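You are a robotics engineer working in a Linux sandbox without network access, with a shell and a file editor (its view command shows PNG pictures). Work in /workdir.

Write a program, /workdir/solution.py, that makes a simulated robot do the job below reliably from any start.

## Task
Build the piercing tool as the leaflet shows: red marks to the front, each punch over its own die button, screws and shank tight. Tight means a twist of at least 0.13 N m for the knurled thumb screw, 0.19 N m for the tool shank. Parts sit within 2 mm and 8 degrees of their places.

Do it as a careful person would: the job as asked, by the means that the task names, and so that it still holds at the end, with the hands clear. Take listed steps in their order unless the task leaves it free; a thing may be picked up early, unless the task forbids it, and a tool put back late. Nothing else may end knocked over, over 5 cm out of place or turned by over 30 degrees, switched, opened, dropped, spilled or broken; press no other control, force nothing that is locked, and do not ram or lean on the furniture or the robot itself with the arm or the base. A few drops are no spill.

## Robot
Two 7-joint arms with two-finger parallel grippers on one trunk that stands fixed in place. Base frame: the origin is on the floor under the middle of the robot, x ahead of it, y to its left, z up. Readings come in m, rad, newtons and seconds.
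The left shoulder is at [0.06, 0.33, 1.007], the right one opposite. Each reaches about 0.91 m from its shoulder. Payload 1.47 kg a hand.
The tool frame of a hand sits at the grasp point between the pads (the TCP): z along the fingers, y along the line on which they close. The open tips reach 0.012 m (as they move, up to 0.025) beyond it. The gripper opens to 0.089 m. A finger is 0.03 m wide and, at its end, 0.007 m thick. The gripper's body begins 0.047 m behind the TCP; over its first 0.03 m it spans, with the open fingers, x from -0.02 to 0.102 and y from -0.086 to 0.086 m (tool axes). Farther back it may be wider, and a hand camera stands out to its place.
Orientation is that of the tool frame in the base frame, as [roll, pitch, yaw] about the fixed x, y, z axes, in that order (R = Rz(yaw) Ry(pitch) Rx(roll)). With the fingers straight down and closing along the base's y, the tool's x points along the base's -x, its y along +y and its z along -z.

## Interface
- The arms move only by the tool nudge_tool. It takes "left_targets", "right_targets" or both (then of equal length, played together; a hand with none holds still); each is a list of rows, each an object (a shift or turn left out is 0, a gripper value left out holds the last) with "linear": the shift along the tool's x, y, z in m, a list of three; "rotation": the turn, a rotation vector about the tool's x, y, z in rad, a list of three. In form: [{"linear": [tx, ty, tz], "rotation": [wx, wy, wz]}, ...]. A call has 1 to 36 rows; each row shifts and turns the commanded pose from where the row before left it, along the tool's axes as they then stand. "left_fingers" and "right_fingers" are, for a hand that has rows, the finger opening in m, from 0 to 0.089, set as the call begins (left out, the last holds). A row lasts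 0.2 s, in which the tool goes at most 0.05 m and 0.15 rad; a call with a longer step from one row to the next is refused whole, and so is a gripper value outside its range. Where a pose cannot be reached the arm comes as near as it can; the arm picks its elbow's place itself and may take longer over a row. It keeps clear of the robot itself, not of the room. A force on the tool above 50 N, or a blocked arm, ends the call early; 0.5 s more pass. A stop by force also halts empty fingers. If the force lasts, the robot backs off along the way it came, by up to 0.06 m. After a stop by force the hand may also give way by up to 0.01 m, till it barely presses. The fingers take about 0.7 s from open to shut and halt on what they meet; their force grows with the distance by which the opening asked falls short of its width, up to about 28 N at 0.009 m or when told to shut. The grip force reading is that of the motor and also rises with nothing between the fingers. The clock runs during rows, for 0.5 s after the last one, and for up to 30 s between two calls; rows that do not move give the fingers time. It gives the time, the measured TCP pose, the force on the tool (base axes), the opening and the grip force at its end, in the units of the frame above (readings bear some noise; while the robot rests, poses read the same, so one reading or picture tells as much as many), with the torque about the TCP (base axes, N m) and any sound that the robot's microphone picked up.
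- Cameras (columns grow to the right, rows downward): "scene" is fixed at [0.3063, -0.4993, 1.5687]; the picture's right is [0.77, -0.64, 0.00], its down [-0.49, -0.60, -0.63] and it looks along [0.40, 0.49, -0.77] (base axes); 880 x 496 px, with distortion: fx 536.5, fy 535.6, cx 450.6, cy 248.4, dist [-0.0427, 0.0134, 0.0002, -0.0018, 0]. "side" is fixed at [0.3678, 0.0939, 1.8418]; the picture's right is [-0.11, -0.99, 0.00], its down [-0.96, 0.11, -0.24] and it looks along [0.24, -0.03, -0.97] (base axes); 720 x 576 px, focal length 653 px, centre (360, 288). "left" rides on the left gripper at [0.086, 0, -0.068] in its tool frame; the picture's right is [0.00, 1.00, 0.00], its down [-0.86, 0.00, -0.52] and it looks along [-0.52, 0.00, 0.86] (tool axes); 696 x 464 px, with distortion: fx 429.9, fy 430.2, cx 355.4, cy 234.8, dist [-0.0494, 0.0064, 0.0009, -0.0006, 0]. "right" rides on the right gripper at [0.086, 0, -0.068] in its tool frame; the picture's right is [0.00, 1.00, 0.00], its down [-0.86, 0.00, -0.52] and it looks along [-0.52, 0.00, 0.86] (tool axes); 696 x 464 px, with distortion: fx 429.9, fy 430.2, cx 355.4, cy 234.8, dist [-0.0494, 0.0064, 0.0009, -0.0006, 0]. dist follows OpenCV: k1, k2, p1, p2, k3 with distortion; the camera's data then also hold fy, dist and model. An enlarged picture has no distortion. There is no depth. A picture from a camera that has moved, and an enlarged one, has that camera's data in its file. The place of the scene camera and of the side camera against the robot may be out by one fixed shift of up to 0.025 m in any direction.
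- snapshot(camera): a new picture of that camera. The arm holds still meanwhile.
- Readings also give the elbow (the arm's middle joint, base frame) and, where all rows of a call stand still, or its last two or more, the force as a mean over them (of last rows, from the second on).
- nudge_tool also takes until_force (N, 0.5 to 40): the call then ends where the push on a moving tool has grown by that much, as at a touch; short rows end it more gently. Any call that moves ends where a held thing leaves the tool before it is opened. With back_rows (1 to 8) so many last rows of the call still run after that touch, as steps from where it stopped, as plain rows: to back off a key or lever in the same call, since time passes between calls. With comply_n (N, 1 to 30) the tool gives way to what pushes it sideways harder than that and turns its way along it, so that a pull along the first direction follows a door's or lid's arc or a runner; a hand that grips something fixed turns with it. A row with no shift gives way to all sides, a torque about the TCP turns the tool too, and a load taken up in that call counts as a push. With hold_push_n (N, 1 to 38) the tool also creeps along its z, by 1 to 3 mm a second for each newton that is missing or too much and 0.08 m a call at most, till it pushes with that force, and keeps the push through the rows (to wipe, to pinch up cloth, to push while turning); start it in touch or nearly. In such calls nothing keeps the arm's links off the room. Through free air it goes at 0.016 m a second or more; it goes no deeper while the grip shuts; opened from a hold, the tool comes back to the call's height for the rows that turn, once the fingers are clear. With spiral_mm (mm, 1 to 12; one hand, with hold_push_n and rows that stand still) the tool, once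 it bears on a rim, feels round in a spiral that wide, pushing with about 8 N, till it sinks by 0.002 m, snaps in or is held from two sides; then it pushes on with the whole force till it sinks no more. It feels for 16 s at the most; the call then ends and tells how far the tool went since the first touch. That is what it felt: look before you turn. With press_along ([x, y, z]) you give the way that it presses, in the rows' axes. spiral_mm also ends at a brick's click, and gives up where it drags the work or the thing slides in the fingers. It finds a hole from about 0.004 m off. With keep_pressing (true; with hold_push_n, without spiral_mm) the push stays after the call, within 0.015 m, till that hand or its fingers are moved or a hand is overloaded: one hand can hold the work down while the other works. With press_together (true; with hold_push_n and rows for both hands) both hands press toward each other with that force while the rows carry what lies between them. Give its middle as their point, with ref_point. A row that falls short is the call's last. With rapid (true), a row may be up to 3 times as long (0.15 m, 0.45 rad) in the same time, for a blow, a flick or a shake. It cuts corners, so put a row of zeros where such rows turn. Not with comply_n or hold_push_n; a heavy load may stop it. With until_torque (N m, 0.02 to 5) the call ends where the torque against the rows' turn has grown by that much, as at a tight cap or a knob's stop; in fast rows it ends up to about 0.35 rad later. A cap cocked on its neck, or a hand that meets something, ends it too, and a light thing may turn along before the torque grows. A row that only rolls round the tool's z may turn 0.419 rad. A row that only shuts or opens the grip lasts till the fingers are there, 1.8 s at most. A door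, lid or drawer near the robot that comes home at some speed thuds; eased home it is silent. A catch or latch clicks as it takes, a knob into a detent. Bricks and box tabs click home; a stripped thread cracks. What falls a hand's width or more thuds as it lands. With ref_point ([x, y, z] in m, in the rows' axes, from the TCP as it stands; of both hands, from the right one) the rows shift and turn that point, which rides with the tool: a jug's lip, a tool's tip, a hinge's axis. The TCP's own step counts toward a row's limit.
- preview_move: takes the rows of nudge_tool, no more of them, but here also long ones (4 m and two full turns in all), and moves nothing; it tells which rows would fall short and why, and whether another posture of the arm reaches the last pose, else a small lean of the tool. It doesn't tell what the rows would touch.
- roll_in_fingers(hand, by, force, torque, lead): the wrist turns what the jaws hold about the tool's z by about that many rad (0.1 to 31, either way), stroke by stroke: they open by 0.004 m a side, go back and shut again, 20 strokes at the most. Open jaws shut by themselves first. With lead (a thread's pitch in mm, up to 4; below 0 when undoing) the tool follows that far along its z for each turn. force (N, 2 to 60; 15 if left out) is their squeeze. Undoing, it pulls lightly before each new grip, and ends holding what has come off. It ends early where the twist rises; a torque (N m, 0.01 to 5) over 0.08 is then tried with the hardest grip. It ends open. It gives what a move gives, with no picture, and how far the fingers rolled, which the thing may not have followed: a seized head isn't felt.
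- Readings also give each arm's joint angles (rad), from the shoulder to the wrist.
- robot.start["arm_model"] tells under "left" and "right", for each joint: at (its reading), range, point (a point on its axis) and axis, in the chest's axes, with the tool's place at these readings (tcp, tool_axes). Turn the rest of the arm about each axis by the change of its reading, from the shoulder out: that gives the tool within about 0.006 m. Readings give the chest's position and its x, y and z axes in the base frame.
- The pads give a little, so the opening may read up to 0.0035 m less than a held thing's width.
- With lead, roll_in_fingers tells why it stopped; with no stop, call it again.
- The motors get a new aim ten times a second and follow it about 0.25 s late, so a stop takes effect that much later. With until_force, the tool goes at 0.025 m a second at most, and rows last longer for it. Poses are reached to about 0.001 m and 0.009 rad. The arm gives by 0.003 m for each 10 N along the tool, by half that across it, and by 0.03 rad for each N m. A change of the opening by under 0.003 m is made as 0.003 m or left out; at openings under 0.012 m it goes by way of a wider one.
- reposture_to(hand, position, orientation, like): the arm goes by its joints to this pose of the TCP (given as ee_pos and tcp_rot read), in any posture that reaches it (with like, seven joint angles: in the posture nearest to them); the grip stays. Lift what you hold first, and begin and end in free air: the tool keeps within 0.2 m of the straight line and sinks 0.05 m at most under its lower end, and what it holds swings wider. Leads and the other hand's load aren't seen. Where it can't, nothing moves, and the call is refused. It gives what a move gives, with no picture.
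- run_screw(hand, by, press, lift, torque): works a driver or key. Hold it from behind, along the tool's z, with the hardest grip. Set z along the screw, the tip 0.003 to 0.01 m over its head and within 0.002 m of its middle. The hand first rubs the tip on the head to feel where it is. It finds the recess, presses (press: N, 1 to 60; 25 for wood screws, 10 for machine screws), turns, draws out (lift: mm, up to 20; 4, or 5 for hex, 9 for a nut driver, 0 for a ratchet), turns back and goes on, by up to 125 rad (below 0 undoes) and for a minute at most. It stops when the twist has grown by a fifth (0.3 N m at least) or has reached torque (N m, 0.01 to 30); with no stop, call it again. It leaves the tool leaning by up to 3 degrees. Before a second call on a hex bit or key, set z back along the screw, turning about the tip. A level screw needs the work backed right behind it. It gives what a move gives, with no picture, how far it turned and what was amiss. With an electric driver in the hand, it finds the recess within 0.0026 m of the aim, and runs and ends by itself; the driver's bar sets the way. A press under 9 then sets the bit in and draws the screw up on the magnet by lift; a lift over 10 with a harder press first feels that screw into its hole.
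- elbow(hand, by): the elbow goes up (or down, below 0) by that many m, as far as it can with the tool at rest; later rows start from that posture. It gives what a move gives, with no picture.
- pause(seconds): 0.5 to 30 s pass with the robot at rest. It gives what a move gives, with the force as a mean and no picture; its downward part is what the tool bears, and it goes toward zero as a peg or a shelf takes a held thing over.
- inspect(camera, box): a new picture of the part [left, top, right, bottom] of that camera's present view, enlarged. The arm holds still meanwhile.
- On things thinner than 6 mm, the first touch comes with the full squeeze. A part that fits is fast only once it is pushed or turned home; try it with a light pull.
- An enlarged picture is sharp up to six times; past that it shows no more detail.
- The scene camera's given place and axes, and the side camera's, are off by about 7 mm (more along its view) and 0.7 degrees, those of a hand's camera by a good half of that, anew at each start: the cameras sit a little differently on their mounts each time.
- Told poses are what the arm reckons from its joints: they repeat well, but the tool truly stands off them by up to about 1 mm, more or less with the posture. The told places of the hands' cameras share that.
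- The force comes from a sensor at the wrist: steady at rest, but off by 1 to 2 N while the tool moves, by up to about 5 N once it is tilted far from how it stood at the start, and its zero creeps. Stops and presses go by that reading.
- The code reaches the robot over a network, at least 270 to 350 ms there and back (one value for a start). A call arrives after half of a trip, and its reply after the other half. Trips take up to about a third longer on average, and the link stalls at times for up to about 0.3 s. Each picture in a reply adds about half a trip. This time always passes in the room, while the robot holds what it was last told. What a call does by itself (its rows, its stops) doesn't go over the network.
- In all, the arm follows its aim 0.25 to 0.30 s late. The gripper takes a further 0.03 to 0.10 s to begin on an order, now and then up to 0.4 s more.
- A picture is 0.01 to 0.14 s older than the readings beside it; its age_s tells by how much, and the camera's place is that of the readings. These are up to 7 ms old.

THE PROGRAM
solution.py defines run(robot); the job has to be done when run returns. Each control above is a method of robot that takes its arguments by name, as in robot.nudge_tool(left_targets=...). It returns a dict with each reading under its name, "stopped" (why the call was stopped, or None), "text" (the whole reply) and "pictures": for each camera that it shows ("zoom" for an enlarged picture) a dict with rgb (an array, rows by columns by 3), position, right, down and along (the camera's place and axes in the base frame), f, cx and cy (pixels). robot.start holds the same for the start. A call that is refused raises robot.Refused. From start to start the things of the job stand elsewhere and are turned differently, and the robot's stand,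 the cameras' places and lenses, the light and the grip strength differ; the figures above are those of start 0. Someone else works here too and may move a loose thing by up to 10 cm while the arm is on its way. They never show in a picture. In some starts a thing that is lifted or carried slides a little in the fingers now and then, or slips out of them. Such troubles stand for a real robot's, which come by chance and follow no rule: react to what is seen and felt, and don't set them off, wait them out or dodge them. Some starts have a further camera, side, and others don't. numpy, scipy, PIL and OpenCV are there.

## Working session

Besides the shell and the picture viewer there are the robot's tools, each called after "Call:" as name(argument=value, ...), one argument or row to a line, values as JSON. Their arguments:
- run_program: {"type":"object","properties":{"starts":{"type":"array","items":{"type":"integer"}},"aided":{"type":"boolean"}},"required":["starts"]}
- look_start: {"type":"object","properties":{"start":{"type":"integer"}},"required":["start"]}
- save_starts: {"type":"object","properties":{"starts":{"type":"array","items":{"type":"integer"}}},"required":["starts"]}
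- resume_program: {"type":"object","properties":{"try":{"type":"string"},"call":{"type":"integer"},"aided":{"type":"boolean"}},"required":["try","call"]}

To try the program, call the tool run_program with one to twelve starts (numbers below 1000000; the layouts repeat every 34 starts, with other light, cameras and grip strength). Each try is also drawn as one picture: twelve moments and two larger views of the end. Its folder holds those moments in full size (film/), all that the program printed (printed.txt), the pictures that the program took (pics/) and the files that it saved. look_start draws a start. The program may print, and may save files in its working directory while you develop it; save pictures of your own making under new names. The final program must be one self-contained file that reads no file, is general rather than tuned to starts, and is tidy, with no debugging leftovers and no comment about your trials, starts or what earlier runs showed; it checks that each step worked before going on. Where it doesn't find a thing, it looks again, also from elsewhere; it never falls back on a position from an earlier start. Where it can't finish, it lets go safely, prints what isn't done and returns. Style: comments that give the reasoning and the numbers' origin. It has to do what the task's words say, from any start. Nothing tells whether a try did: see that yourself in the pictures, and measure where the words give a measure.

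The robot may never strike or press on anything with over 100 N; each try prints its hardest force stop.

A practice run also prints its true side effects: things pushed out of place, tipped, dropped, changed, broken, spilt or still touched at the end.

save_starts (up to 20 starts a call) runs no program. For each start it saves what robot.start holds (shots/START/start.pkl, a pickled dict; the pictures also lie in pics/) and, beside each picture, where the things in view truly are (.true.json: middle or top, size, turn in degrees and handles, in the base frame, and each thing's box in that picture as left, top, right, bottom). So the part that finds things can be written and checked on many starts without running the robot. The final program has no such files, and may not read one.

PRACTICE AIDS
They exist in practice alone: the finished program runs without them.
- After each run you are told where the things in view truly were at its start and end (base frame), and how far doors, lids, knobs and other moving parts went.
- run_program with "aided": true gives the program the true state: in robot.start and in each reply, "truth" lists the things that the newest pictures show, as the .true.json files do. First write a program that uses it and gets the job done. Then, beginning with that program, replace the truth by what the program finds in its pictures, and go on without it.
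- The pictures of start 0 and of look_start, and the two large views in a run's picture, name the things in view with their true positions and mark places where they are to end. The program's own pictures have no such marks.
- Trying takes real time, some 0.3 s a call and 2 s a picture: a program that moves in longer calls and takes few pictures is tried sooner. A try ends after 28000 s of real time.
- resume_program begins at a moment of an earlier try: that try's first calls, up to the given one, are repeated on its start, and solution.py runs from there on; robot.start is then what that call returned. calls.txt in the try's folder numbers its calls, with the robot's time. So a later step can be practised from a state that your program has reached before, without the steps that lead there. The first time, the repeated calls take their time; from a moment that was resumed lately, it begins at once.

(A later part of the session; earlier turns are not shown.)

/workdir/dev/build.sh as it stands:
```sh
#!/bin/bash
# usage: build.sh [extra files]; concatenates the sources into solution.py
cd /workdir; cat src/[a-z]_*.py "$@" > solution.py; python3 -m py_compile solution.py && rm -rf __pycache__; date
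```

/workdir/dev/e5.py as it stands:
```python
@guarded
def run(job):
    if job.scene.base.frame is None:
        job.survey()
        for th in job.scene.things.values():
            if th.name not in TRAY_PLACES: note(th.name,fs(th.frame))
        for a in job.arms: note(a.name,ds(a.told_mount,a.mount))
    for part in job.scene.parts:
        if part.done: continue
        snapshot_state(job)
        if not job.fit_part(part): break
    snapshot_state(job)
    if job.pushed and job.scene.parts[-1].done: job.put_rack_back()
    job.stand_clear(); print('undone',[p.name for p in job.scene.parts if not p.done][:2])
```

```bash
cd /workdir; cat src/f_scene.py; cat dev/dry.py
```

```text
# ---------------------------------------------------------------- the scene
# Where a part is to be put: as in Part, and with no guide for a bare spot.
Place = namedtuple('Place', 'frame guide entry drop')
Match = namedtuple('Match', 'score frame')
# A plate may lean on a rail with a long side or with one end; its top is about 10 mm over its origin.
LEANS = [turned_about(pose(), EZ * 10 * MM, lean * DEG) for lean in (0 * EX, 22 * EX, -22 * EX, 11 * EY, -11 * EY)]
# The table's front edge is this far before the base's middle.
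FRONT_EDGE = 0.225
# What lies against a wall may seem to be in it, by less than one of these shifts.
NUDGES = pose(3 * MM * np.array([EX, -EX, EY, -EY]))
# The doubt about what stands flat on the table.
ON_TABLE = (0.01, 0.01, 1e-5, 1e-5, 1e-5, 0.1)


class Scene:
    """What is known of the table and of the things on it."""

    def __init__(self):
        self.parts = leaflet_steps()
        fixtures = [Thing(*named) for named in (('base', BASE), ('tray', TRAY), ('stand', STAND), ('leaflet', LEAFLET))]
        # The rack lies loose on the table; its seat is where it is first found.
        self.rack = Part('rack', RACK, rail_grips(), (), None, 0, 0)
        self.things = {thing.name: thing for thing in fixtures + [self.rack] + self.parts}
        self.base = self.things['base']
        # Till the base has told the table's height, the usual one of a bench serves.
        self.table = 0.74

    def solids(self, *without):
        return [solid for thing in self.things.values() if thing not in without for solid in thing.solids]

    def screens(self, *without):
        """What blocks the view: the solids, a little lower, so that parts flush with them still show."""
        return [Solid(solid.frame, solid.half - EZ * 1.5 * MM, solid.round) for solid in self.solids(*without)]

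    def relief(self, *without):
        return Relief(self.solids(*without), self.table)

    def skyline(self, *without):
        """The relief to travel over, as if the tallest loose thing could be anywhere."""
        # That is a spring on the tray; before the survey, reckon with the pillars' height.
        known = self.things['tray'].frame is not None
        floor = TRAY_HEIGHT + 56 if known else BASE_HEIGHT + PILLAR_HEIGHT
        return Relief(self.solids(*without), self.table + floor * MM)

    def is_on_table(self, point):
        """Whether a point is over the table and before the leaflet."""
        ahead, left = point[:2] - self.base.frame[:2, 3]
        leaflet = self.things['leaflet']
        return ahead > -FRONT_EDGE and left < FENCE and all(
            solid.distance(point) > 15 * MM for solid in leaflet.solids)

    def seat_of(self, part):
        """Where a part belongs, going by the thing that it is lined up with."""
        guide = self.things[part.guide]
        frame = guide.frame @ (part.seat if guide is self.base else inverse(guide.seat) @ part.seat)
        return Place(frame, guide, part.entry, part.drop)

    def tray_place(self, part):
        tray, place = self.things['tray'], TRAY_PLACES[part.name]
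        return Place(tray.frame @ at_mm(*place), tray, -place[2] * MM, -place[2] * MM / 2)

    def places(self, part):
        """Its seat, and its place on the tray if it has one."""
        on_tray = not part.is_plate and self.things['tray'].frame is not None
        return [self.seat_of(part)] + ([self.tray_place(part)] if on_tray else [])

    def is_seated(self, part):
        """Whether a part's frame is at its seat, or down the thread from there, as nearly as pictures can tell."""
        step = difference(self.seat_of(part).frame, part.frame)
        return (np.hypot(*step[:2]) < 3 * MM and -part.thread - 3 * MM < step[2] < 3 * MM
                and tilt_of(part.frame) < 4 * DEG and abs(wrap(step[5], 2 * np.pi / part.turns)) < 15 * DEG)

    def settled(self, part, frame):
        """A small part's pose, with what a picture tells poorly taken from the hole or the ground that bears it."""
        for place in self.places(part):
            x, y, z = carry(inverse(place.frame), carry(frame, part.shape.middle)) - part.shape.middle
            if np.hypot(x, y) < 3 * MM and z < place.entry - 3 * MM and tilt_of(frame) < 8 * DEG:
                return place.frame @ pose([x, y, max(z, -part.thread)])
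        # Of two ends that are alike, the one toward the robot serves as the top.
        if part.reversible and frame[0, 2] > 0 and tilt_of(frame) > 30 * DEG:
            frame = turned_about(frame, carry(frame, part.shape.middle), np.pi * frame[:3, 1])
        rise = self.relief(part).rise(NUDGES @ frame, part.shape.skin, 0).min()
        return shifted(frame, EZ * rise * (abs(rise) < 2.5 * MM))

    def candidates(self, views, plans, shape, doubt, hidden_by=(), guesses=(), starts=(pose(),)):
        """Poses of a shape that the pictures bear out, the best first, each with its likeness."""
        yaws = np.arange(-180, 0 if shape.mark is None else 180, 4)
        guesses = [*guesses] + [frame for plan in plans for frame in matches([plan], shape, yaws, 3)]
        frames = [fit(views, shape, frame @ start, SEARCH, doubt, hidden_by).frame
                  for frame, start in product(guesses, starts)]
        return sorted((Match(likeness(views, shape, frame, hidden_by), frame) for frame in frames),
                      key=lambda match: -match.score)

    def find_base(self, views):
        for lift in (0, -0.03, 0.03):
            plan = Plan(views, self.table + BASE_HEIGHT * MM + lift)
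            score, frame = self.candidates(views, [plan], BASE, LEVEL)[0]
            if score > 0.5:
                self.base.frame = frame
                return True
        return False

    def find_plates(self, views):
        """Give each loose plate the place that suits it best, and no place to two things."""
        plates = [part for part in self.parts if part.is_plate and not part.seated]
        # Their tops are about 13 mm above the table, or 27 mm on the rails.
        plans = [Plan(views, self.table + height * MM) for height in (13, 27)]
        found = [(score, frame, plate) for plate in plates for score, frame in
                 self.candidates(views, plans, plate.shape, (0.01,) * 3 + (0.3, 0.15, 0.1), starts=LEANS)]
        for score, frame, plate in sorted(found, key=lambda match: -match[0]):
            others = [part.frame for part in self.parts if part.frame is not None and part not in plates]
            if plate in plates and score > 0.35 and all(apart(frame, other)[0] > 30 * MM for other in others):
                plate.frame = frame
                plates.remove(plate)

    def find_rack(self, views):
        """Plates may hide most of the rack; at first, the packing plate waits on its front end."""
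        guess, packing = self.rack.frame, self.things['packing plate'].frame
        if guess is None and packing is not None:
            guess = on_floor(packing, self.table) @ at_mm(y=128)
        plates = [solid for part in self.parts for solid in part.solids]
        self.rack.frame = self.candidates(views, [Plan(views, self.table + 6 * MM)], RACK, ON_TABLE, plates,
                                          [guess] * (guess is not None), [at_mm(x) for x in (0, -5, 5)])[0].frame

    def find_tray(self, views):
        """Find the tray, and with it the small parts that still wait on it."""
        tray = self.things['tray']
        plan = Plan(views, self.table + TRAY_HEIGHT * MM)
        score, frame = self.candidates(views, [plan], TRAY, ON_TABLE)[0]
        if score < 0.5:
            return

        def springs_show(way):
            tops = carry(way, np.array([np.add(place, (10, 0, 54)) * MM for name, place in TRAY_PLACES.items()
                                        if 'spring' in name]))
            return sum((hues(view.colours(tops))[:, WARM] * view.sees(tops)).sum() for view in views)
        # Its outline is the same both ways round; the yellow springs tell the rear.
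        tray.frame = max((frame, frame @ at_mm(yaw=np.pi)),
                         key=springs_show if tray.frame is None else lambda way: -apart(way, tray.frame)[1])
        for part in self.parts:
            if part.on_tray:
                part.frame = self.tray_place(part).frame

    def find_fixtures(self, views):
        """Find the things that the hands only have to keep clear of."""
        backing = self.things['backing plate']
        if backing.frame is not None:
            under = on_floor(backing.frame, self.table)
            self.things['stand'].frame = fit(views, STAND, under, SEARCH, np.divide(ON_TABLE, 3), backing.solids).frame
        feet = matches([Plan(views, self.table + 6 * MM)], LEAFLET, np.arange(-130, -50, 1.5), 5)
        self.things['leaflet'].frame = next((foot for foot in feet if foot[0, 3] > self.base.frame[0, 3]), None)

    def expected(self, part):
        """Poses that a part may well have: where it was, in its seat or stuck on the way in, or on the tray."""
        frames = [shifted(place.frame, EZ * height) for place in self.places(part)
                  for height in np.arange(-part.thread, place.entry + MM, 5 * MM)]
        return frames + [part.frame] * (part.frame is not None)

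    def rate(self, views, part, guesses, blurs, leaning_=False):
        """Fit a part from each guess. Returns scores and poses, the best first.

        What floats, or is sunk in other things, scores less, unless the part is expected there.
        So does what is partly out of the pictures, or where the part was felt for in vain.
        """
        relief, hidden, expected = self.relief(part), self.screens(part), np.array(self.expected(part))
        doubt = (8 * MM,) * 3 + (0.2,) * 3 if part.is_plate or leaning_ else (5 * MM, 5 * MM, 1.5 * MM, 0.05, 0.05, 0.2)
        rated = []
        for guess in guesses:
            frame = fit(views, part.shape, guess, blurs, spread_about(guess, part.shape.middle, doubt), hidden).frame
            rises = relief.rise(NUDGES @ frame, part.shape.skin, 0)
            amiss = abs(rises).min()
            if leaning_:
                # It may be in a hole, which the relief does not have; with more freedom, more is asked of it.
                amiss = max(-rises.max(), 0) + 4.5 * MM
            elif tilt_of(frame) < 15 * DEG and np.linalg.norm(expected[:, :3, 3] - frame[:3, 3], axis=1).min() < 4 * MM:
                amiss = 0
            score = likeness(views, part.shape, frame, hidden, lenience=0.5 if part.is_plate else 0.15)
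            score *= min(1, 0.15 + np.mean([view.sees(carry(frame, part.shape.face)) for view in views]))
            ghosts = sum(np.linalg.norm(carry(frame, part.shape.middle) - spot) < 10 * MM for spot in part.ghosts)
            rated.append(Match(score - np.clip(50 * amiss - 0.15, 0, 0.35) - 0.12 * ghosts, frame))
        return sorted(rated, key=lambda match: -match.score)

    def suspects(self, view, part):
        """Where one wide picture suggests that a moved or fallen part may be, the likeliest first."""
        guesses, relief = [], self.relief(part)
        if part.is_plate:
            # On the table, on rails, on the base or across the pins.
            for height in (13, 27, 40, 60):
                found = matches([Plan([view], self.table + height * MM)], part.shape, np.arange(0, 360, 4), 3)
                guesses += [frame @ lean for frame, lean in product(found, LEANS)]
        else:
            for tilt in (part.lies, 0 if part.stands else 180):
                # Its plainest outline is that of its body or head: the sides if it lies, else the top.
                posture, lying = part.posture(tilt), tilt == part.lies
                heights = carry(posture, part.shape.solids[0].surface(np.inf))[:, 2]
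                level = heights.mean() if lying else heights.max()
                guesses += matches([Plan([view], level, relief, self.solids(part))], part.shape,
                                   np.arange(0, 360, 7.5 if lying else 90), 40, shifted(posture, -EZ * level))
        guesses = [frame for frame in guesses if self.is_on_table(carry(frame, part.shape.middle))]
        spots = []
        for score, frame in self.rate([view], part, guesses + self.expected(part), SEARCH):
            middle = carry(frame, part.shape.middle)
            if score > 0.25 and all(np.linalg.norm(middle - spot) > 25 * MM for spot in spots):
                spots.append(middle)
                yield frame

    def identify(self, views, part, suspect):
        """The score and the pose of a part at or near a suspect in close views, however it lies or stands."""
        middle = carry(suspect, part.shape.middle)
        guesses = [suspect] + [frame for frame in self.expected(part) if apart(frame, suspect)[0] < 20 * MM]
        if part.is_plate:
            guesses += [suspect @ lean for lean in LEANS[1:]]
        else:
            ground = carry(suspect, part.shape.skin)[:, 2].min()
            plans = [Plan([view], ground + 8 * MM, None, self.screens(part), middle[:2]) for view in views]
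            for tilt, roll in part.rests:
                yaws = np.arange(0, 360, 6) if tilt % 180 else np.arange(0, 360 / part.turns, 12)
                guesses += matches(plans, part.shape, yaws, 3, shifted(part.posture(tilt, roll), -EZ * 8 * MM))
        return self.rate(views, part, guesses, SEARCH[2:] if part.is_plate else REFINE)[0]

    def identify_leaning(self, views, part, suspect):
        """The same for a small part that leans on something or is jammed in a hole; this takes several views."""
        middle, guesses = carry(suspect, part.shape.middle), []
        for lift in (-8 * MM, 0, 8 * MM):
            plans = [Plan([view], middle[2] + lift, None, self.screens(part), middle[:2]) for view in views]
            for tilt in (15, 35, 55, 73, 107, 125, 145, 165)[:4 if part.reversible else 8]:
                posture = pose(axes=turn(tilt * DEG * EY)) @ pose(-part.shape.middle)
                guesses += matches(plans, part.shape, np.arange(0, 360, 10), 2, posture)
        guesses = [frame @ at_mm(yaw=roll * DEG) for _, frame in self.rate(views, part, guesses, SEARCH[4:], True)[:3]
                   for roll in np.arange(0, 360 / part.turns, 30)]
        return self.rate(views, part, guesses, REFINE, True)[0]
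"""Kinematic dry run of the whole job on the true layouts: no vision, arm by least joint motion."""
exec(open('/workdir/dev/common.py').read())
def truth(s):
    T={}
    for f in glob.glob(f'/workdir/shots/{s}/pics/*.true.json'):
        for t in json.load(open(f))['things']: T.setdefault(t['name'],t)
    return T
def true_scene(sc,s):
    T=truth(s); b=T['round die button']; L=pickle.load(open('/workdir/dev/layouts.pkl','rb'))[s]
    sc.table=0.7392; sc.base.frame=pose([0.7107,np.round((L['base'][1,3]-0.03)*20)/20+0.03,0.7612],turn(-EZ*np.pi/2)); sc.things['leaflet'].frame=L['leaflet']
    tray=pose(b['centre'],turn(EZ*b['yaw']*DEG))@at_mm(75,109,0); tray[2,3]=0.7632; sc.things['tray'].frame=tray
    for p in sc.parts:
        if not p.is_plate: p.frame=sc.tray_place(p).frame
    lev=lambda t,z: pose([*t['centre'][:2],z],turn(EZ*t['yaw']*DEG))
    sc.things['rack'].frame=lev(T['packing plate'],sc.table)@at_mm(y=128); sc.things['stand'].frame=lev(T['backing plate'],sc.table)
    for p in sc.parts:
        if p.is_plate:
            t=T[p.name]; rel=sc.relief(); best=None
            for a in range(0,360,5):
                f=pose(np.array(t['centre'])-EZ*0.0008,turn(t['tilt']*DEG*turn(a*DEG*EZ)@EX)@turn(EZ*t['yaw']*DEG))@pose(-p.shape.middle)
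                r=rel.rise(f,p.shape.skin,0)
                if best is None or r<best[0]: best=r,f
            p.frame=best[1]
class Fake:
    Refused=KeyError
    def __init__(s,start): s.start=start; s.q={}; s.cmd={}; s.gap={'left':OPEN,'right':OPEN}; s.n=0; s.t=0; s.ymax=np.zeros(2); s.calls={}; s.bad=[]; s.width=0
    def bind(s,job):
        s.job=job; s.arm={a.name:a for a in job.arms}
        for a in job.arms: s.q[a.name]=a.joints; s.cmd[a.name]=a.kinematics(a.joints)[0]
    def reply(s,k,dt):
        s.n+=1; s.t+=dt+0.9; s.calls[k]=s.calls.get(k,0)+1; r={'stopped':None}
        for h,a in s.arm.items():
            t=a.kinematics(s.q[h])[0]
            r.update({h+'_ee_pos':t[:3,3],h+'_tcp_rot':Rotation.from_matrix(t[:3,:3]).as_euler('xyz'),h+'_wrist_force':np.zeros(3),h+'_ft_torque':np.zeros(3),h+'_finger_gap':s.gap[h],h+'_joint angles':s.q[h]})
        return r
    def ik(s,h,goal,shares,q=None,damp=1e-3):
        a=s.arm[h]; q=s.q[h] if q is None else q
        for share in shares:
            t,J,p=a.kinematics(q); m=np.r_[goal[:3,3]-t[:3,3],turn_vector(goal[:3,:3]@t[:3,:3].T)]
            q=np.clip(q+share*J.T@np.linalg.solve(J@J.T+damp*np.eye(6),m),*a.ranges)
        s.q[h]=q
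        if p[3:5,1].max()>max(s.ymax.max()+0.002,a.fence-0.10) and s.n>4: s.bad.append((s.n,'y',sys._getframe(1).f_code.co_name,[f.name for f in traceback.extract_stack()[-6:-3]]))
        s.ymax=np.maximum(s.ymax,p[3:5,1]); return np.abs(m).max()
    def nudge_tool(s,**k):
        h='left' if 'left_targets' in k else 'right'; rows=k[h+'_targets']
        if h+'_fingers' in k: s.gap[h]=k[h+'_fingers'] or s.width*(s.gap[h]<0.08)
        for r in rows:
            assert np.linalg.norm(r['linear'])<=0.05 and np.linalg.norm(r['rotation'])<=0.15,r
            s.cmd[h]=s.cmd[h]@pose(r['linear'],turn(r['rotation'])); m=s.ik(h,s.cmd[h],(0.2,0.4,0.7,1,1,1),damp=5e-4)
        m=s.ik(h,s.cmd[h],(1,)*8)
        if m>1e-3: s.bad.append((s.n,h,round(m,4)))
        return s.reply('nudge',0.2*len(rows))
    def elbow(s,hand,by):
        a=s.arm[hand]; z=lambda q:a.kinematics(q)[2][3,2]
        for _ in range(200):
            q=s.q[hand]; n=np.linalg.svd(a.kinematics(q)[1])[2][-1]*0.03; best=max((q+n,q-n),key=z)
            if z(best)<z(q)+1e-4: break
            s.ik(hand,s.cmd[hand],(1,1),best)
        return s.reply('elbow',0.5)
    def reposture_to(s,hand,position,orientation,like):
        s.cmd[hand]=pose(position,Rotation.from_euler('xyz',orientation).as_matrix()); s.ik(hand,s.cmd[hand],(0.3,)*6+(1,)*6,np.array(like,float))
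        return s.reply('reposture',4)
def dry(s,verbose=False):
    t0=time.time()
    ref=load_job('runs/028_start1',33)
    r=Fake(pickle.load(open(f'/workdir/shots/{s}/start.pkl','rb'))); job=Job(r); r.bind(job); sc=job.scene; true_scene(sc,s)
    for a in job.arms: a.read(r.reply('x',0)); a.aim=a.tool; a.straighten(); a.fence=sc.base.frame[1,3]+FENCE
    out=[]
    def note(*a,**k):
        if a[0] in('no route','TROUBLE') or verbose and a[0] in sc.things or a[0] in sc.things and (float(a[1].split()[1 if 'PUSH' in a[1] or 'FETCH' in a[1] else 0])>6): out.append(' '.join(map(str,a))[:150])
    globals()['note']=note
    job.sight=lambda *a:None; job.line_up=lambda part,plan,*a:plan.place.frame; job.measure_held=lambda *a:None; job.locate=lambda part,*a:part.frame
    Arm.look=lambda *a,**k:None
    take=job.take
    def take2(part,plan): r.width=plan.width; take(part,plan)
    job.take=take2
    def find(part):
        arm=min(job.arms,key=lambda arm:np.linalg.norm(part.middle-arm.shoulder)-0.04*(arm is job.arm))
        job.view_from(arm,np.r_[part.middle[:2],sc.table],0.33)
        for aside,lean in ((-0.07,31),(0.07,31),(0,55)): job.view_from(arm,part.middle+aside*EY,0.25 if part.is_plate else 0.2,0,lean)
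    job.find=find
    job.map_plates=lambda:[job.view_from(job.left,np.r_[t,sc.table],0.38,-job.left.bearing(np.r_[t,0])/DEG,38 if t[0]>0.75 else 31) for t in sc.base.frame[:2,3]+MAP_SPOTS['left']]
    def tighten(part):
        seat=shifted(sc.seat_of(part).frame,-EZ*part.thread); st=Planner(job.arms,sc,part).stroke(seat); arm=st.arm; part.frame=seat
        job.reach_for(part,arm,st.tool,st.width+2*ROOM); q0=arm.joints
        for k in range(12):
            for a,b in ((0,st.angle),(st.angle,0)): arm.follow([pose(seat[:3,3],turn(-x*EZ)@seat[:3,:3])@st.tool for x in a+(b-a)*eased(st.angle/0.145)])
        if verbose: out.append('stroke %s %.0f %s %s'%(arm.name,st.angle/DEG,q0,arm.joints))
        job.withdraw(arm,0.03)
    job.tighten=tighten
    def square_up(part):
        arm,tool=Planner(job.arms,sc,part).touch(); was=job.arm.aim; job.travel(arm,part.frame@tool,0.025); arm.move(part.frame@tool); arm.lift(0.02)
        if verbose: out.append('touch %s %s'%(arm.name,np.round(apart(was,arm.aim)[1]/DEG)))
    job.square_up=square_up
    for part in sc.parts:
        if FIND: find(part)
        if not job.fit_part(part): break
        if FIND: find(part)
    job.stand_clear()
    print(s,'done' if all(p.done for p in sc.parts) else 'FAILED','t %.0f'%r.t,r.calls,'ymax',r.ymax-job.left.fence,r.bad[-2:],'cpu %.0f'%(time.time()-t0)); print(*['    '+o for o in out[:60 if verbose else 12]],sep='\n',flush=True)
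FIND='find' in sys.argv
if __name__=='__main__':
    for s in sys.argv[1:]:
        if s.isdigit(): dry(int(s),'v' in sys.argv)
```

```bash
cd /workdir; OMP_NUM_THREADS=1 python3 dev/dry.py 5 v 2>&1 | cut -c1-200 | head -50
```

```text
5 done t 971 {'x': 2, 'reposture': 3, 'nudge': 368, 'elbow': 6} ymax [-0.11 -0.14] [] cpu 16
    left dowel pin  0.2 r az130 l20 at [ 0  0 30] w8 d0.0 spare 133 70 tw -2 -10 to [692  61 749] y0
    right dowel pin  1.8 l az80 l50 at [ 1  3 36] w8 d0.0 spare 34 133 tw -10 28 to [730 -19 749] y-30
    packing plate  6.5 l az0 l15 at [21  0  5] w56 d0.0 spare 183 27 tw 97 69 to [711  30 761] y0
    die plate  5.9 l az0 l10 at [-6  0  7] w56 d2.4 spare 97 28 tw 96 69 to [711  30 767] y0
    round die button  4.3 r az130 l45 at [-5  6 17] w17 d8.3 spare 281 114 tw 12 -16 to [711  73 767] y0
    touch right 11.0
    square die button  3.9 l az90 l35 at [ 0  9 15] w17 d8.3 spare 103 137 tw -25 -34 to [711  50 767] y0
    touch left 21.0
    oblong die button  1.8 l az50 l30 at [ 6  7 14] w17 d8.3 spare 71 112 tw 27 19 to [711  10 767] y0
    touch left 10.0
    triangular die button  4.3 l az50 l45 at [ 5  6 17] w17 d8.3 spare 93 141 tw 30 24 to [711 -13 767] y0
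    touch left 11.0
    stripper plate  2.6 l az0 l20 at [-2  0  6] w56 d0.9 spare 40 41 tw 63 73 to [711  30 780] y0
    left thumb screw  0.3 r az120 l25 at [-1  2 43] w20 d0.0 spare 207 54 tw 2 0 to [730  61 761] y0
    stroke left 70 [ 0.23  0.84  0.22  1.31 -0.25  0.75  0.17] [ 0.21  0.85  0.25  1.31 -0.28  0.76  0.18]
    right thumb screw  0.1 r az100 l15 at [ 0  0 41] w20 d0.0 spare 190 76 tw 20 20 to [692  -1 761] y0
    stroke left 120 [ 0.32  0.83  0.38  1.4  -0.98  0.85  1.53] [ 0.35  0.82  0.33  1.4  -0.94  0.82  1.51]
    left die spring  1.6 r az120 l25 at [ 0  0 38] w26 d0.3 spare 104 48 tw 7 5 to [711 108 761] y0
    right die spring  0.7 r az140 l20 at [ 0  0 29] w26 d0.2 spare 112 94 tw -22 -31 to [711 -48 761] y0
    punch holder PUSH 21.0 l az98 l70 at [ 35 -26  18] w0 d0.0 spare 75 31 tw 6 6 to [924 412 739] y5
    punch holder  2.1 l az90 l50 at [ 0  4 25] w10 d0.0 spare 22 168 tw 1 -46 to [711  30 817] y0
    round punch  1.7 r az170 l35 at [-6  1 49] w16 d5.3 spare 189 45 tw -53 -60 to [711  73 785] y0
    square punch  3.7 l az30 l50 at [ 5  3 51] w16 d13.3 spare 38 154 tw 70 61 to [711  50 785] y0
    oblong punch  3.2 r az180 l45 at [-7  0 51] w16 d5.8 spare 226 55 tw -80 -79 to [711  10 785] y0
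    triangular punch  1.7 r az170 l25 at [-7  1 49] w16 d2.6 spare 235 54 tw -61 -61 to [711 -13 785] y0
    backing plate  0.9 r az180 l35 at [-7  0  5] w36 d0.0 spare 132 38 tw -46 -72 to [711  30 837] y0
    tool shank  0.1 r az120 l15 at [ 0  0 16] w25 d0.0 spare 125 40 tw -3 -1 to [711  30 851] y0
    stroke left 130 [ 0.46  0.86  0.18  1.09 -0.62  1.14  1.52] [ 0.48  0.85  0.14  1.1  -0.58  1.13  1.5 ]
```

```bash
cd /workdir; cat src/d_arm.py
```

```text
# ---------------------------------------------------------------- the arms
# From robot.start["arm_model"]: stretched, the wrist is 0.649 m from the shoulder;
# it sits 0.247 m behind the TCP and 0.076 m beside the tool's axis.
STRETCH, WRIST_BACK, WRIST_ASIDE = 0.649, 0.2468, 0.076
# The elbow joint reads 0.40 rad when the arm is straight.
STRETCHED_ELBOW = 0.5
# A fence stands along the table's left edge, this far left of the base. Elbow and wrist
# bulge 0.1 m from their joints.
FENCE, BULGE = 0.52, 0.11
# Balls (x, y, z, radius) round the wrist's knuckle, the camera, and the open fingers and their links.
OUTLINE = np.array([(0, 0, -240, 70), (86, 0, -85, 35), (0, 60, -60, 40), (0, -60, -60, 40),
                    (0, 45, 10, 25), (0, -45, 10, 25)]) * MM
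# A row at full pace, within the limits of 0.05 m and 0.15 rad even on a slope.
STEP, SWING = 36 * MM, 0.13
# The arm makes a small step as 1 mm or 0.009 rad or not at all, so it ends up to two
# thirds of that off its aim.
DEAD_BAND = np.repeat([0.65 * MM, 0.006], 3)


def eased(rows):
    """Shares of a way, row by row; a gentle start and end keep what is held from sliding."""
    speeds = np.ones(int(np.ceil(rows - 1e-6)))
    if rows > 1:
        speeds = np.r_[0.35, 0.7, speeds[2:], 0.7, 0.35]
    return np.cumsum(speeds) / max(speeds.sum(), 1)


def split_spin(axes):
    """Tool axes as a turn about the vertical and the lean that is left over."""
    way = np.cross(-EZ, axes[:, 2])
    lean = unit(way) * np.arctan2(np.linalg.norm(way), -axes[2, 2])
    spin = yaw_of(turn(-lean) @ axes)
    return spin, turn(-spin * EZ) @ lean


class Arm:
    """One arm with its gripper and hand camera."""

    def __init__(self, robot, name):
        self.robot, self.name = robot, name
        start = robot.start
        model, chest = start['arm_model'][name], pose(start['chest position'], np.transpose(start['chest axes']))
        self.pivots, self.pivot_axes = carry(chest, model['point']), model['axis'] @ chest[:3, :3].T
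        self.model_tool = chest @ pose(model['tcp'], np.transpose(model['tool_axes']))
        self.model_joints, self.ranges = np.array(model['at']), np.transpose(model['range'])
        self.shoulder = self.pivots[0]
        self.side = np.sign(self.shoulder[1])
        # bias: from the readings to the poses that come with pictures. load: the width of what is held.
        self.bias, self.load = np.zeros(6), None
        self.read(start)
        self.aim, self.parked = self.tool, False
        # How far off their known poses this arm has last seen things, by name: the arms disagree by about 1 mm.
        self.offsets = {}
        # The poses at which it has set out to take the present part.
        self.tried = []
        self.park = pose([0.42, self.shoulder[1], 1.04], leaning(0., 15 * DEG))
        # The y of the fence; till the base is found, it may be right beside the robot.
        self.fence = abs(self.shoulder[1]) + BULGE + 20 * MM
        picture = start['pictures'][name]
        self.size = np.array(picture['rgb'].shape[1::-1])
        self.told_mount = inverse(self.tool) @ self.told_camera(picture)
        self.mount, self.lacks = self.told_mount.copy(), []
        self.wide_view = View(picture, self.tool, self.mount, self.gap)

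    def read(self, reply):
        def value(key):
            return np.array(reply[f'{self.name}_{key}'])
        self.tool = changed(pose(value('ee_pos'), Rotation.from_euler('xyz', value('tcp_rot')).as_matrix()), self.bias)
        self.force, self.torque = value('wrist_force'), value('ft_torque')
        self.gap, self.joints = float(value('finger_gap')), value('joint angles')
        self.stopped = reply['stopped']

    # ---- looking

    @staticmethod
    def told_camera(picture):
        axes = np.stack([picture['right'], picture['down'], picture['along']], 1)
        return pose(picture['position'], Rotation.from_matrix(axes).as_matrix())

    def look(self, points=None, margin=8 * MM):
        """A picture, enlarged to these points if any are given."""
        frame = None
        if points is not None:
            self.wide_view.tool = self.tool
            pixels = self.wide_view.project(points)
            near = np.linalg.norm(points - self.wide_view.camera[:3, 3], axis=1).min()
            half = np.ptp(pixels, axis=0) / 2 + margin / near * self.wide_view.focal
            share = max((2 * half / self.size).max(), 1 / 6)
            if share < 0.9:
                half = share * self.size / 2
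                middle = np.clip((pixels.min(0) + pixels.max(0)) / 2, half, self.size - half)
                frame = [int(v) for v in np.r_[middle - half, middle + half]]
        reply = self.robot.inspect(camera=self.name, box=frame) if frame else self.robot.snapshot(camera=self.name)
        picture = reply['pictures']['zoom' if frame else self.name]
        # The camera's told place is steadier than the reading of the tool, and newer.
        tool = self.told_camera(picture) @ inverse(self.told_mount)
        self.lacks.append(difference(tool, self.tool) - self.bias)
        self.bias += 0.5 * np.clip(difference(self.tool, tool), -DEAD_BAND, DEAD_BAND)
        self.tool = tool
        return View(picture, tool, self.mount, self.gap)

    def trim(self, views):
        """Make the tool poses that come with pictures agree with the readings, in these views too."""
        lack = np.median(self.lacks, axis=0)
        self.told_mount, self.bias = inverse(changed(pose(), lack)) @ self.told_mount, np.zeros(6)
        for view in views:
            view.tool = changed(view.tool, lack)

    def viewpoint(self, target, distance, swing=0.0, lean=31 * DEG):
        """The tool pose that aims the camera at target; with a lean of 31 degrees it looks straight down."""
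        axes = leaning(self.bearing(target) + swing, lean)
        return pose(target - axes @ (self.mount[:3, 3] + distance * self.mount[:3, 2]), axes)

    # ---- reach

    def bearing(self, place):
        way = np.asarray(place) - self.shoulder
        return np.arctan2(way[..., 1], way[..., 0])

    def wrist(self, tools):
        """About where the wrist is at these tool poses: beside the tool's axis, on the shoulder's side."""
        z = tools[..., :3, 2]
        knuckle = tools[..., :3, 3] - WRIST_BACK * z
        return knuckle + WRIST_ASIDE * unit(np.cross(z, np.cross(self.shoulder - knuckle, z)))

    def spare_reach(self, tools):
        """How much farther the wrist could go than these tool poses need."""
        return STRETCH - np.linalg.norm(self.wrist(tools) - self.shoulder, axis=-1)

    def fence_room(self, tools):
        """How far the wrist and the hand keep from the fence at these tool poses."""
        hand = tools[..., 1, :3] @ OUTLINE[:, :3].T + tools[..., 1, 3:] + OUTLINE[:, 3]
        return self.fence - np.maximum(hand.max(-1), self.wrist(tools)[..., 1] + BULGE)

    def twist(self, tools):
        """About what the last joint reads at these poses; it ends at 175 degrees."""
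        z = tools[..., :3, 2]
        way = tools[..., :3, 3] - WRIST_BACK * z - self.shoulder
        return np.arctan2(-(way * tools[..., :3, 1]).sum(-1), (way * tools[..., :3, 0]).sum(-1))

    def kinematics(self, joints):
        """The tool's pose at these joint angles, how it moves with each of them, and the joints' places."""
        turns = turn(self.pivot_axes * (joints - self.model_joints)[:, None])
        links = pose(self.pivots - (turns @ self.pivots[..., None])[..., 0], turns)
        for number in range(1, 7):
            links[number] = links[number - 1] @ links[number]
        tool = links[6] @ self.model_tool
        axes = (links[:, :3, :3] @ self.pivot_axes[..., None])[..., 0]
        pivots = (links[:, :3, :3] @ self.pivots[..., None])[..., 0] + links[:, :3, 3]
        return tool, np.hstack([np.cross(axes, tool[:3, 3] - pivots), axes]).T, pivots

    def rehearse(self, poses):
        """The joint angles after these poses and the worst lag behind them; None if they will not do.

        The arm follows a path with the least motion of its joints, and so does this.
        """
        joints, lag = self.joints, 0
        leftmost = max(self.fence - BULGE, self.kinematics(joints)[2][3:5, 1].max() + 5 * MM)
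        for goal in list(poses) + [poses[-1]] * 2:
            for share in (0.3, 0.5, 1, 1):
                tool, jacobian, pivots = self.kinematics(joints)
                miss = np.r_[goal[:3, 3] - tool[:3, 3], turn_vector(goal[:3, :3] @ tool[:3, :3].T)]
                joints = joints + share * jacobian.T @ np.linalg.solve(jacobian @ jacobian.T + 1e-3 * np.eye(6), miss)
            lag = max(lag, np.abs(miss).max())
            if lag > 0.05 or joints[3] < STRETCHED_ELBOW or pivots[3:5, 1].max() > leftmost or np.any(
                    (joints < self.ranges[0] + 0.05) | (joints > self.ranges[1] - 0.05)):
                return None
        return (joints, lag) if np.abs(miss).max() < 2 * MM else None

    # ---- moving

    def between(self, start, goal, sway=0.0, retreat=0.0):
        """The way to goal as a function of its share, and the rows that it takes at full pace.

        The tool turns the way round that keeps off the last joint's end. Midway it is
        tipped sideways by sway and drawn toward the shoulder by retreat.
        """
        (spin0, lean0), (spin1, lean1) = split_spin(start[:3, :3]), split_spin(goal[:3, :3])
        bearing0, bearing1 = self.bearing(start[:3, 3]), self.bearing(goal[:3, 3])
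        spin = wrap(spin1 - bearing1) - wrap(spin0 - bearing0) + bearing1 - bearing0
        way, outward = goal[:3, 3] - start[:3, 3], turn(EZ * (bearing0 + bearing1) / 2)[:, 0]

        def poses(shares):
            shares, bulge = shares[:, None], np.sin(np.pi * shares)[:, None]
            axes = turn((spin0 + shares * spin) * EZ) @ turn(lean0 + shares * (lean1 - lean0))
            return pose(start[:3, 3] + shares * way - retreat * bulge * outward,
                        turn(sway * bulge * outward) @ axes @ leaning(0., 0.))
        tenths = poses(np.linspace(0, 1, 11))
        steps = inverse(tenths[:-1]) @ tenths[1:]
        return poses, 10 * max(np.linalg.norm(steps[:, :3, 3], axis=1).max() / STEP,
                               np.linalg.norm(turn_vector(steps[:, :3, :3]), axis=1).max() / SWING)

    def path(self, start, goal, pace=1.0):
        poses, rows = self.between(start, goal)
        return list(poses(eased(rows / pace)))

    def path_over(self, goal, relief, points, *detour):
        """Up, across and down to goal, no higher than these points of the tool need to clear the relief."""
        poses, rows = self.between(self.aim, goal, *detour)
        shares = np.r_[0, eased(rows)]
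        close = np.interp(np.arange(3 * len(shares) - 2) / 3, np.arange(len(shares)), shares)
        checked, path = poses(close), poses(shares)
        least = checked[:, 2, 3] + relief.rise(checked, points, 12) + 12 * MM
        heights = np.maximum(path[:, 2, 3], ndimage.maximum_filter1d(least, 5, mode='nearest')[::3])
        # No dips, and no slope that a row cannot take.
        heights = np.minimum(np.maximum.accumulate(heights), np.maximum.accumulate(heights[::-1])[::-1])
        count = np.arange(len(heights))
        path[:, 2, 3] = (heights - 0.8 * STEP * np.abs(count - count[:, None])).max(1)
        return self.path(self.aim, path[0]) + list(path[1:]) + self.path(path[-1], goal)

    def route(self, goal, relief, points, sink=0.0):
        """A path over the relief that leaves the arm in a plain posture, fit to sink that far; or None.

        At a lean of about 45 degrees the hand is in line with the forearm. Passing close
        by that spins the wrist, which then lags or ends up flipped, at a cost in reach;
        a sway on the way keeps clear of it or picks the side to pass on.
        """
        best, least = None, np.inf
        for retreat, sway in product((0, 0.06, 0.14), np.array([0, -8, 8, -16, 16, -24, 24, -34, 34]) * DEG):
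            if least < 0.6 + 20 * retreat:
                break
            path = self.path_over(goal, relief, points, sway, retreat) + [goal]
            joints, lag = self.rehearse(path + self.path(goal, shifted(goal, -EZ * sink))) or (np.zeros(7), np.inf)
            flipped = max(-joints[5], 0) * abs(joints[4])
            cost = 0.2 * (joints[2] ** 2 + joints[4] ** 2) + flipped + 150 * lag + abs(sway)
            if cost < least:
                best, least = path, cost
        return best

    def follow(self, poses, fingers=None, **options):
        """Run through these poses. Returns why the move ended early, if it did."""
        if fingers is not None:
            options[self.name + '_fingers'] = float(np.clip(fingers, 0, OPEN))
        for first in range(0, len(poses), 36):
            rows = []
            for goal in poses[first:first + 36]:
                step = inverse(self.aim) @ goal
                rows.append({'linear': step[:3, 3].tolist(),
                             'rotation': turn_vector(step[:3, :3]).tolist()})
                self.aim = goal
            self.read(self.robot.nudge_tool(**{self.name + '_targets': rows}, **options))
            # Rows are relative, so the aim is only a belief, which each reading improves.
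            lack = 0.6 * difference(self.tool, self.aim) * (not self.stopped)
            self.aim = changed(self.tool, np.clip(lack, -DEAD_BAND, DEAD_BAND))
            if self.load and self.gap < self.load - 4 * MM:
                self.load = None
                raise Trouble('it slipped out of the fingers')
            if self.stopped:
                break
        return self.stopped

    def move(self, goal, pace=1.0, **options):
        """Go straight to goal; a last row that stands still lets the arm catch up."""
        return self.follow(self.path(self.aim, goal, pace) + [goal], **options)

    def lift(self, height, **options):
        return self.move(shifted(self.aim, EZ * height), **options)

    def settle(self, goal, points, within, is_free):
        """Bring these points of the tool over their places at goal, more closely than the dead band.

        Where in the band a longer move ends is a matter of chance, so the tool steps
        aside, where it is free to, and comes back till the readings are right.
        """
        self.move(goal)
        for attempt in range(12):
            miss = np.abs(carry(self.tool, points) - carry(goal, points))
            if np.hypot(*miss[:, :2].T).max() < within * (1 + attempt / 6) and miss[:, 2].mean() < 1.5 * MM:
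                break
            aside = shifted(goal, turn(2.4 * attempt * EZ) @ [7 * MM, 0, 5 * MM])
            self.follow([aside if is_free(aside) else goal, goal, goal])

    def set_fingers(self, gap):
        return self.follow([self.aim], fingers=gap)

    def straighten(self):
        """Go to the parking pose by the joints, into the plain posture with the elbow up."""
        self.read(self.robot.reposture_to(
            hand=self.name, position=self.park[:3, 3].tolist(),
            orientation=Rotation.from_matrix(self.park[:3, :3]).as_euler('xyz').tolist(),
            like=[-0.15, -0.6, 0, 2.4, 0, 1, 0]))
        self.aim, self.parked = self.park, True

    def tidy(self):
        """Undo the sideways drift of the elbow, which every move adds to."""
        if self.parked and np.abs(self.joints[[0, 2, 4]]).max() > 0.6:
            self.straighten()
        elif abs(self.joints[2]) > 0.4 and self.joints[1] > 0.3:
            self.read(self.robot.elbow(hand=self.name, by=0.3))
```

```bash
cd /workdir; cp -r src dev/src_051; dev/build.sh dev/h.py dev/e5.py
```

```text
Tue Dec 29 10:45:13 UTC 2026
```

Call:
run_program(
  starts=[39,45],
  aided=true,
)

```text
start 39: the program ran to its end; ended at 1975 s after 876 calls; force stops 0; side effects: none; picture: runs/051_start39/film.png
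truly, at the start (base frame, m): packing plate middle [0.597, 0.36, 0.761], turned -89.0 degrees; die plate middle [0.683, 0.362, 0.764], turned -89.0 degrees; stripper plate middle [0.783, 0.309, 0.761], turned -62.0 degrees; punch holder middle [0.899, 0.406, 0.769], turned -98.0 degrees; backing plate middle [0.588, 0.135, 0.762], turned -107.0 degrees; round die button middle [0.625, -0.141, 0.77], turned -117.0 degrees; round punch middle [0.678, -0.167, 0.772], turned -117.0 degrees; square die button middle [0.603, -0.186, 0.77], turned -117.0 degrees; square punch middle [0.656, -0.212, 0.772], turned -117.0 degrees; oblong die button middle [0.581, -0.231, 0.77], turned -117.0 degrees; oblong punch middle [0.633, -0.257, 0.772], turned -117.0 degrees; triangular die button middle [0.558, -0.275, 0.77], turned -117.0 degrees; triangular punch middle [0.611, -0.302, 0.772], turned -117.0 degrees; dowel pin middle [0.727, -0.192, 0.769], turned -117.0 degrees; die spring middle [0.781, -0.219, 0.792], turned -117.0 degrees; dowel pin middle [0.705, -0.237, 0.769], turned -117.0 degrees
truly, at the end (base frame, m): packing plate middle [0.711, 0.03, 0.765], turned -90.0 degrees; die plate middle [0.711, 0.03, 0.774], turned -90.0 degrees; stripper plate middle [0.711, 0.029, 0.787], turned -90.0 degrees; punch holder middle [0.711, 0.03, 0.835], turned -90.0 degrees; backing plate middle [0.711, 0.03, 0.842], turned -90.0 degrees; round die button middle [0.713, 0.074, 0.774], turned -89.0 degrees; round punch middle [0.711, 0.073, 0.812], turned -79.0 degrees; square die button middle [0.712, 0.05, 0.774], turned -90.0 degrees; square punch middle [0.711, 0.05, 0.812], turned -90.0 degrees; oblong die button middle [0.713, 0.01, 0.774], turned -92.0 degrees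; oblong punch middle [0.711, 0.01, 0.812], turned -90.0 degrees; triangular die button middle [0.713, -0.013, 0.774], turned -91.0 degrees; triangular punch middle [0.711, -0.013, 0.812], turned -90.0 degrees; dowel pin middle [0.692, 0.061, 0.774], turned -99.0 degrees; die spring middle [0.711, 0.109, 0.79], turned -103.0 degrees; dowel pin middle [0.73, -0.019, 0.774], turned -124.0 degrees
undone []

start 45: the program ran to its end; ended at 2269 s after 987 calls; force stops 0; side effects: none; picture: runs/051_start45/film.png
truly, at the start (base frame, m): packing plate middle [0.603, 0.395, 0.761], turned -105.0 degrees; die plate middle [0.704, 0.193, 0.746], turned -22.0 degrees; stripper plate middle [0.796, 0.437, 0.755], turned -44.0 degrees; punch holder middle [0.827, 0.147, 0.757], turned 90.0 degrees; backing plate middle [0.572, 0.008, 0.762], turned -119.0 degrees; round die button middle [0.569, -0.204, 0.77], turned -96.0 degrees; round punch middle [0.628, -0.21, 0.772], turned -96.0 degrees; square die button middle [0.565, -0.254, 0.77], turned -96.0 degrees; square punch middle [0.623, -0.259, 0.772], turned -96.0 degrees; oblong die button middle [0.56, -0.304, 0.77], turned -96.0 degrees; oblong punch middle [0.618, -0.309, 0.772], turned -96.0 degrees; triangular die button middle [0.555, -0.353, 0.77], turned -96.0 degrees; triangular punch middle [0.614, -0.359, 0.772], turned -96.0 degrees; dowel pin middle [0.683, -0.215, 0.769], turned -96.0 degrees; die spring middle [0.743, -0.221, 0.792], turned -96.0 degrees; dowel pin middle [0.678, -0.265, 0.769], turned -96.0 degrees
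truly, at the end (base frame, m): packing plate middle [0.711, 0.03, 0.765], turned -90.0 degrees; die plate middle [0.711, 0.03, 0.774], turned -90.0 degrees; stripper plate middle [0.711, 0.03, 0.787], turned -90.0 degrees; punch holder middle [0.711, 0.03, 0.835], turned -90.0 degrees; backing plate middle [0.711, 0.03, 0.842], turned -90.0 degrees; round die button middle [0.713, 0.073, 0.774], turned -87.0 degrees; round punch middle [0.711, 0.073, 0.812], turned -88.0 degrees; square die button middle [0.713, 0.049, 0.774], turned -90.0 degrees; square punch middle [0.711, 0.05, 0.812], turned -89.0 degrees; oblong die button middle [0.713, 0.009, 0.774], turned -88.0 degrees; oblong punch middle [0.711, 0.01, 0.812], turned -88.0 degrees; triangular die button middle [0.713, -0.014, 0.774], turned -91.0 degrees; triangular punch middle [0.711, -0.013, 0.812], turned -92.0 degrees; dowel pin middle [0.692, 0.061, 0.773], turned -89.0 degrees; die spring middle [0.711, 0.109, 0.79], turned -90.0 degrees; dowel pin middle [0.73, -0.019, 0.773], turned -79.0 degrees
right dowel pin: it has moved in the fingers
right thumb screw: it slipped out of the fingers
triangular punch: it slipped out of the fingers
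undone []
```

```bash
cd /workdir; for r in runs/051*; do echo $r; grep -E "TROUBLE|PUSH|FETCH|found|truth|no route|Traceback|across|mapped|rack|slid|END" $r/log.txt | cut -c1-260; done
```

```text
runs/051_start39
38 rack [734.9 364.8 739.1] yaw -88.50 tilt 0.00
592 punch holder PUSH 21.8 l az98 l79 at [43 41 29] w0 d0.0 spare 19 115 tw 5 11 to [824 436 757] y-43
612 mapped [-14.18 -73.71  -0.  ] [-0.    0.    1.79] [816.8 425.5 752.1] yaw -93.01 tilt 33.08 [588.7 135.5 755.1] yaw -106.93 tilt 5.06
621 found 0.61 [816.5 425.2 752.6] yaw -93.10 tilt 33.51
621   truth [([825.0, 425.0, 768.0], -93.0, 32)] mid [825.9 424.9 766.7] [ 0.55 -0.02  0.83]
855 mapped [-14.02 -76.41  -0.  ] [-0.    0.    2.13]
855 rack  0.0 l az90 l10 at [39  0 13] w8 d0.0 spare 170 95 tw -3 -2 to [735 365 739] y1
863 slid [-0.6 -0.1  0.8] None
875 mapped [-1.46 -1.35 -0.  ] [-0.  0. -0.]
876 END
runs/051_start45
39 rack [725.2 361.7 739.5] yaw -105.78 tilt 0.00
69 TROUBLE right dowel pin it has moved in the fingers
79 across [-5.15 -4.15  0.57] [-5.38  6.38 -0.04] 0.82 9
239 stripper plate PUSH 20.1 l az75 l40 at [75 -7 17] w0 d0.0 spare 62 150 tw -38 -33 to [764 479 739] y-7
257 mapped [-0.08  0.2  -0.  ] [-0.    0.    0.32] [785.9 449.4 741. ] yaw -49.14 tilt 2.98 [827.8 147.5 738. ] yaw 90.18 tilt 4.26 [572.4   7.9 755.8] yaw -119.47 tilt 3.88
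266 found 0.88 [786.1 449.2 742.6] yaw -48.89 tilt 4.60
266   truth [([786.0, 450.0, 749.0], -49.0, 4)] mid [786.2 449.7 748.6] [0.03 0.08 1.  ]
266 stripper plate PUSH 30.1 l az49 l36 at [80  8 16] w0 d0.0 spare 75 96 tw 7 9 to [772 459 743] y34
283 mapped [ 0.3 -0.5  0. ] [0.   0.   0.57] [774.5 458.7 741. ] yaw -50.21 tilt 3.20 [827.8 147.4 738.6] yaw 90.34 tilt 5.18 [572.6   8.  756. ] yaw -119.37 tilt 4.53
292 found 0.87 [774.8 458.7 742.6] yaw -50.09 tilt 4.74
292   truth [([775.0, 459.0, 749.0], -50.0, 3)] mid [774.9 459.1 748.6] [0.03 0.08 1.  ]
292 stripper plate PUSH 26.8 l az110 l40 at [-44 -41   8] w0 d0.0 spare 141 26 tw -66 -64 to [839 452 744] y-29
310 mapped [ 0.64 -0.34  0.  ] [0.   0.   0.81] [836.3 443.  741.2] yaw -122.58 tilt 2.81 [826.5 147.2 737.9] yaw 90.11 tilt 0.61 [572.9   8.  756.4] yaw -119.40 tilt 5.54
319 found 0.86 [836.3 443.2 742.9] yaw -122.44 tilt 3.21
319   truth [([837.0, 443.0, 749.0], -123.0, 3)] mid [836.5 443.5 748.9] [0.02 0.05 1.  ]
535 TROUBLE right thumb screw it slipped out of the fingers
547 found 0.83 [ 668.3 -364.1  743.4] yaw -95.47 tilt 0.00
547   truth [] mid [ 668.3 -364.1  769.4] [0. 0. 1.]
823 TROUBLE triangular punch it slipped out of the fingers
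835 found 0.81 [ 613.1 -358.8  745.5] yaw -95.47 tilt 0.00
835   truth [([613.0, -359.0, 772.0], -96.0, 0)] mid [ 613.1 -358.8  771.5] [0. 0. 1.]
986 mapped [ 0.5  -0.53  0.  ] [0.   0.   0.57]
987 END
```

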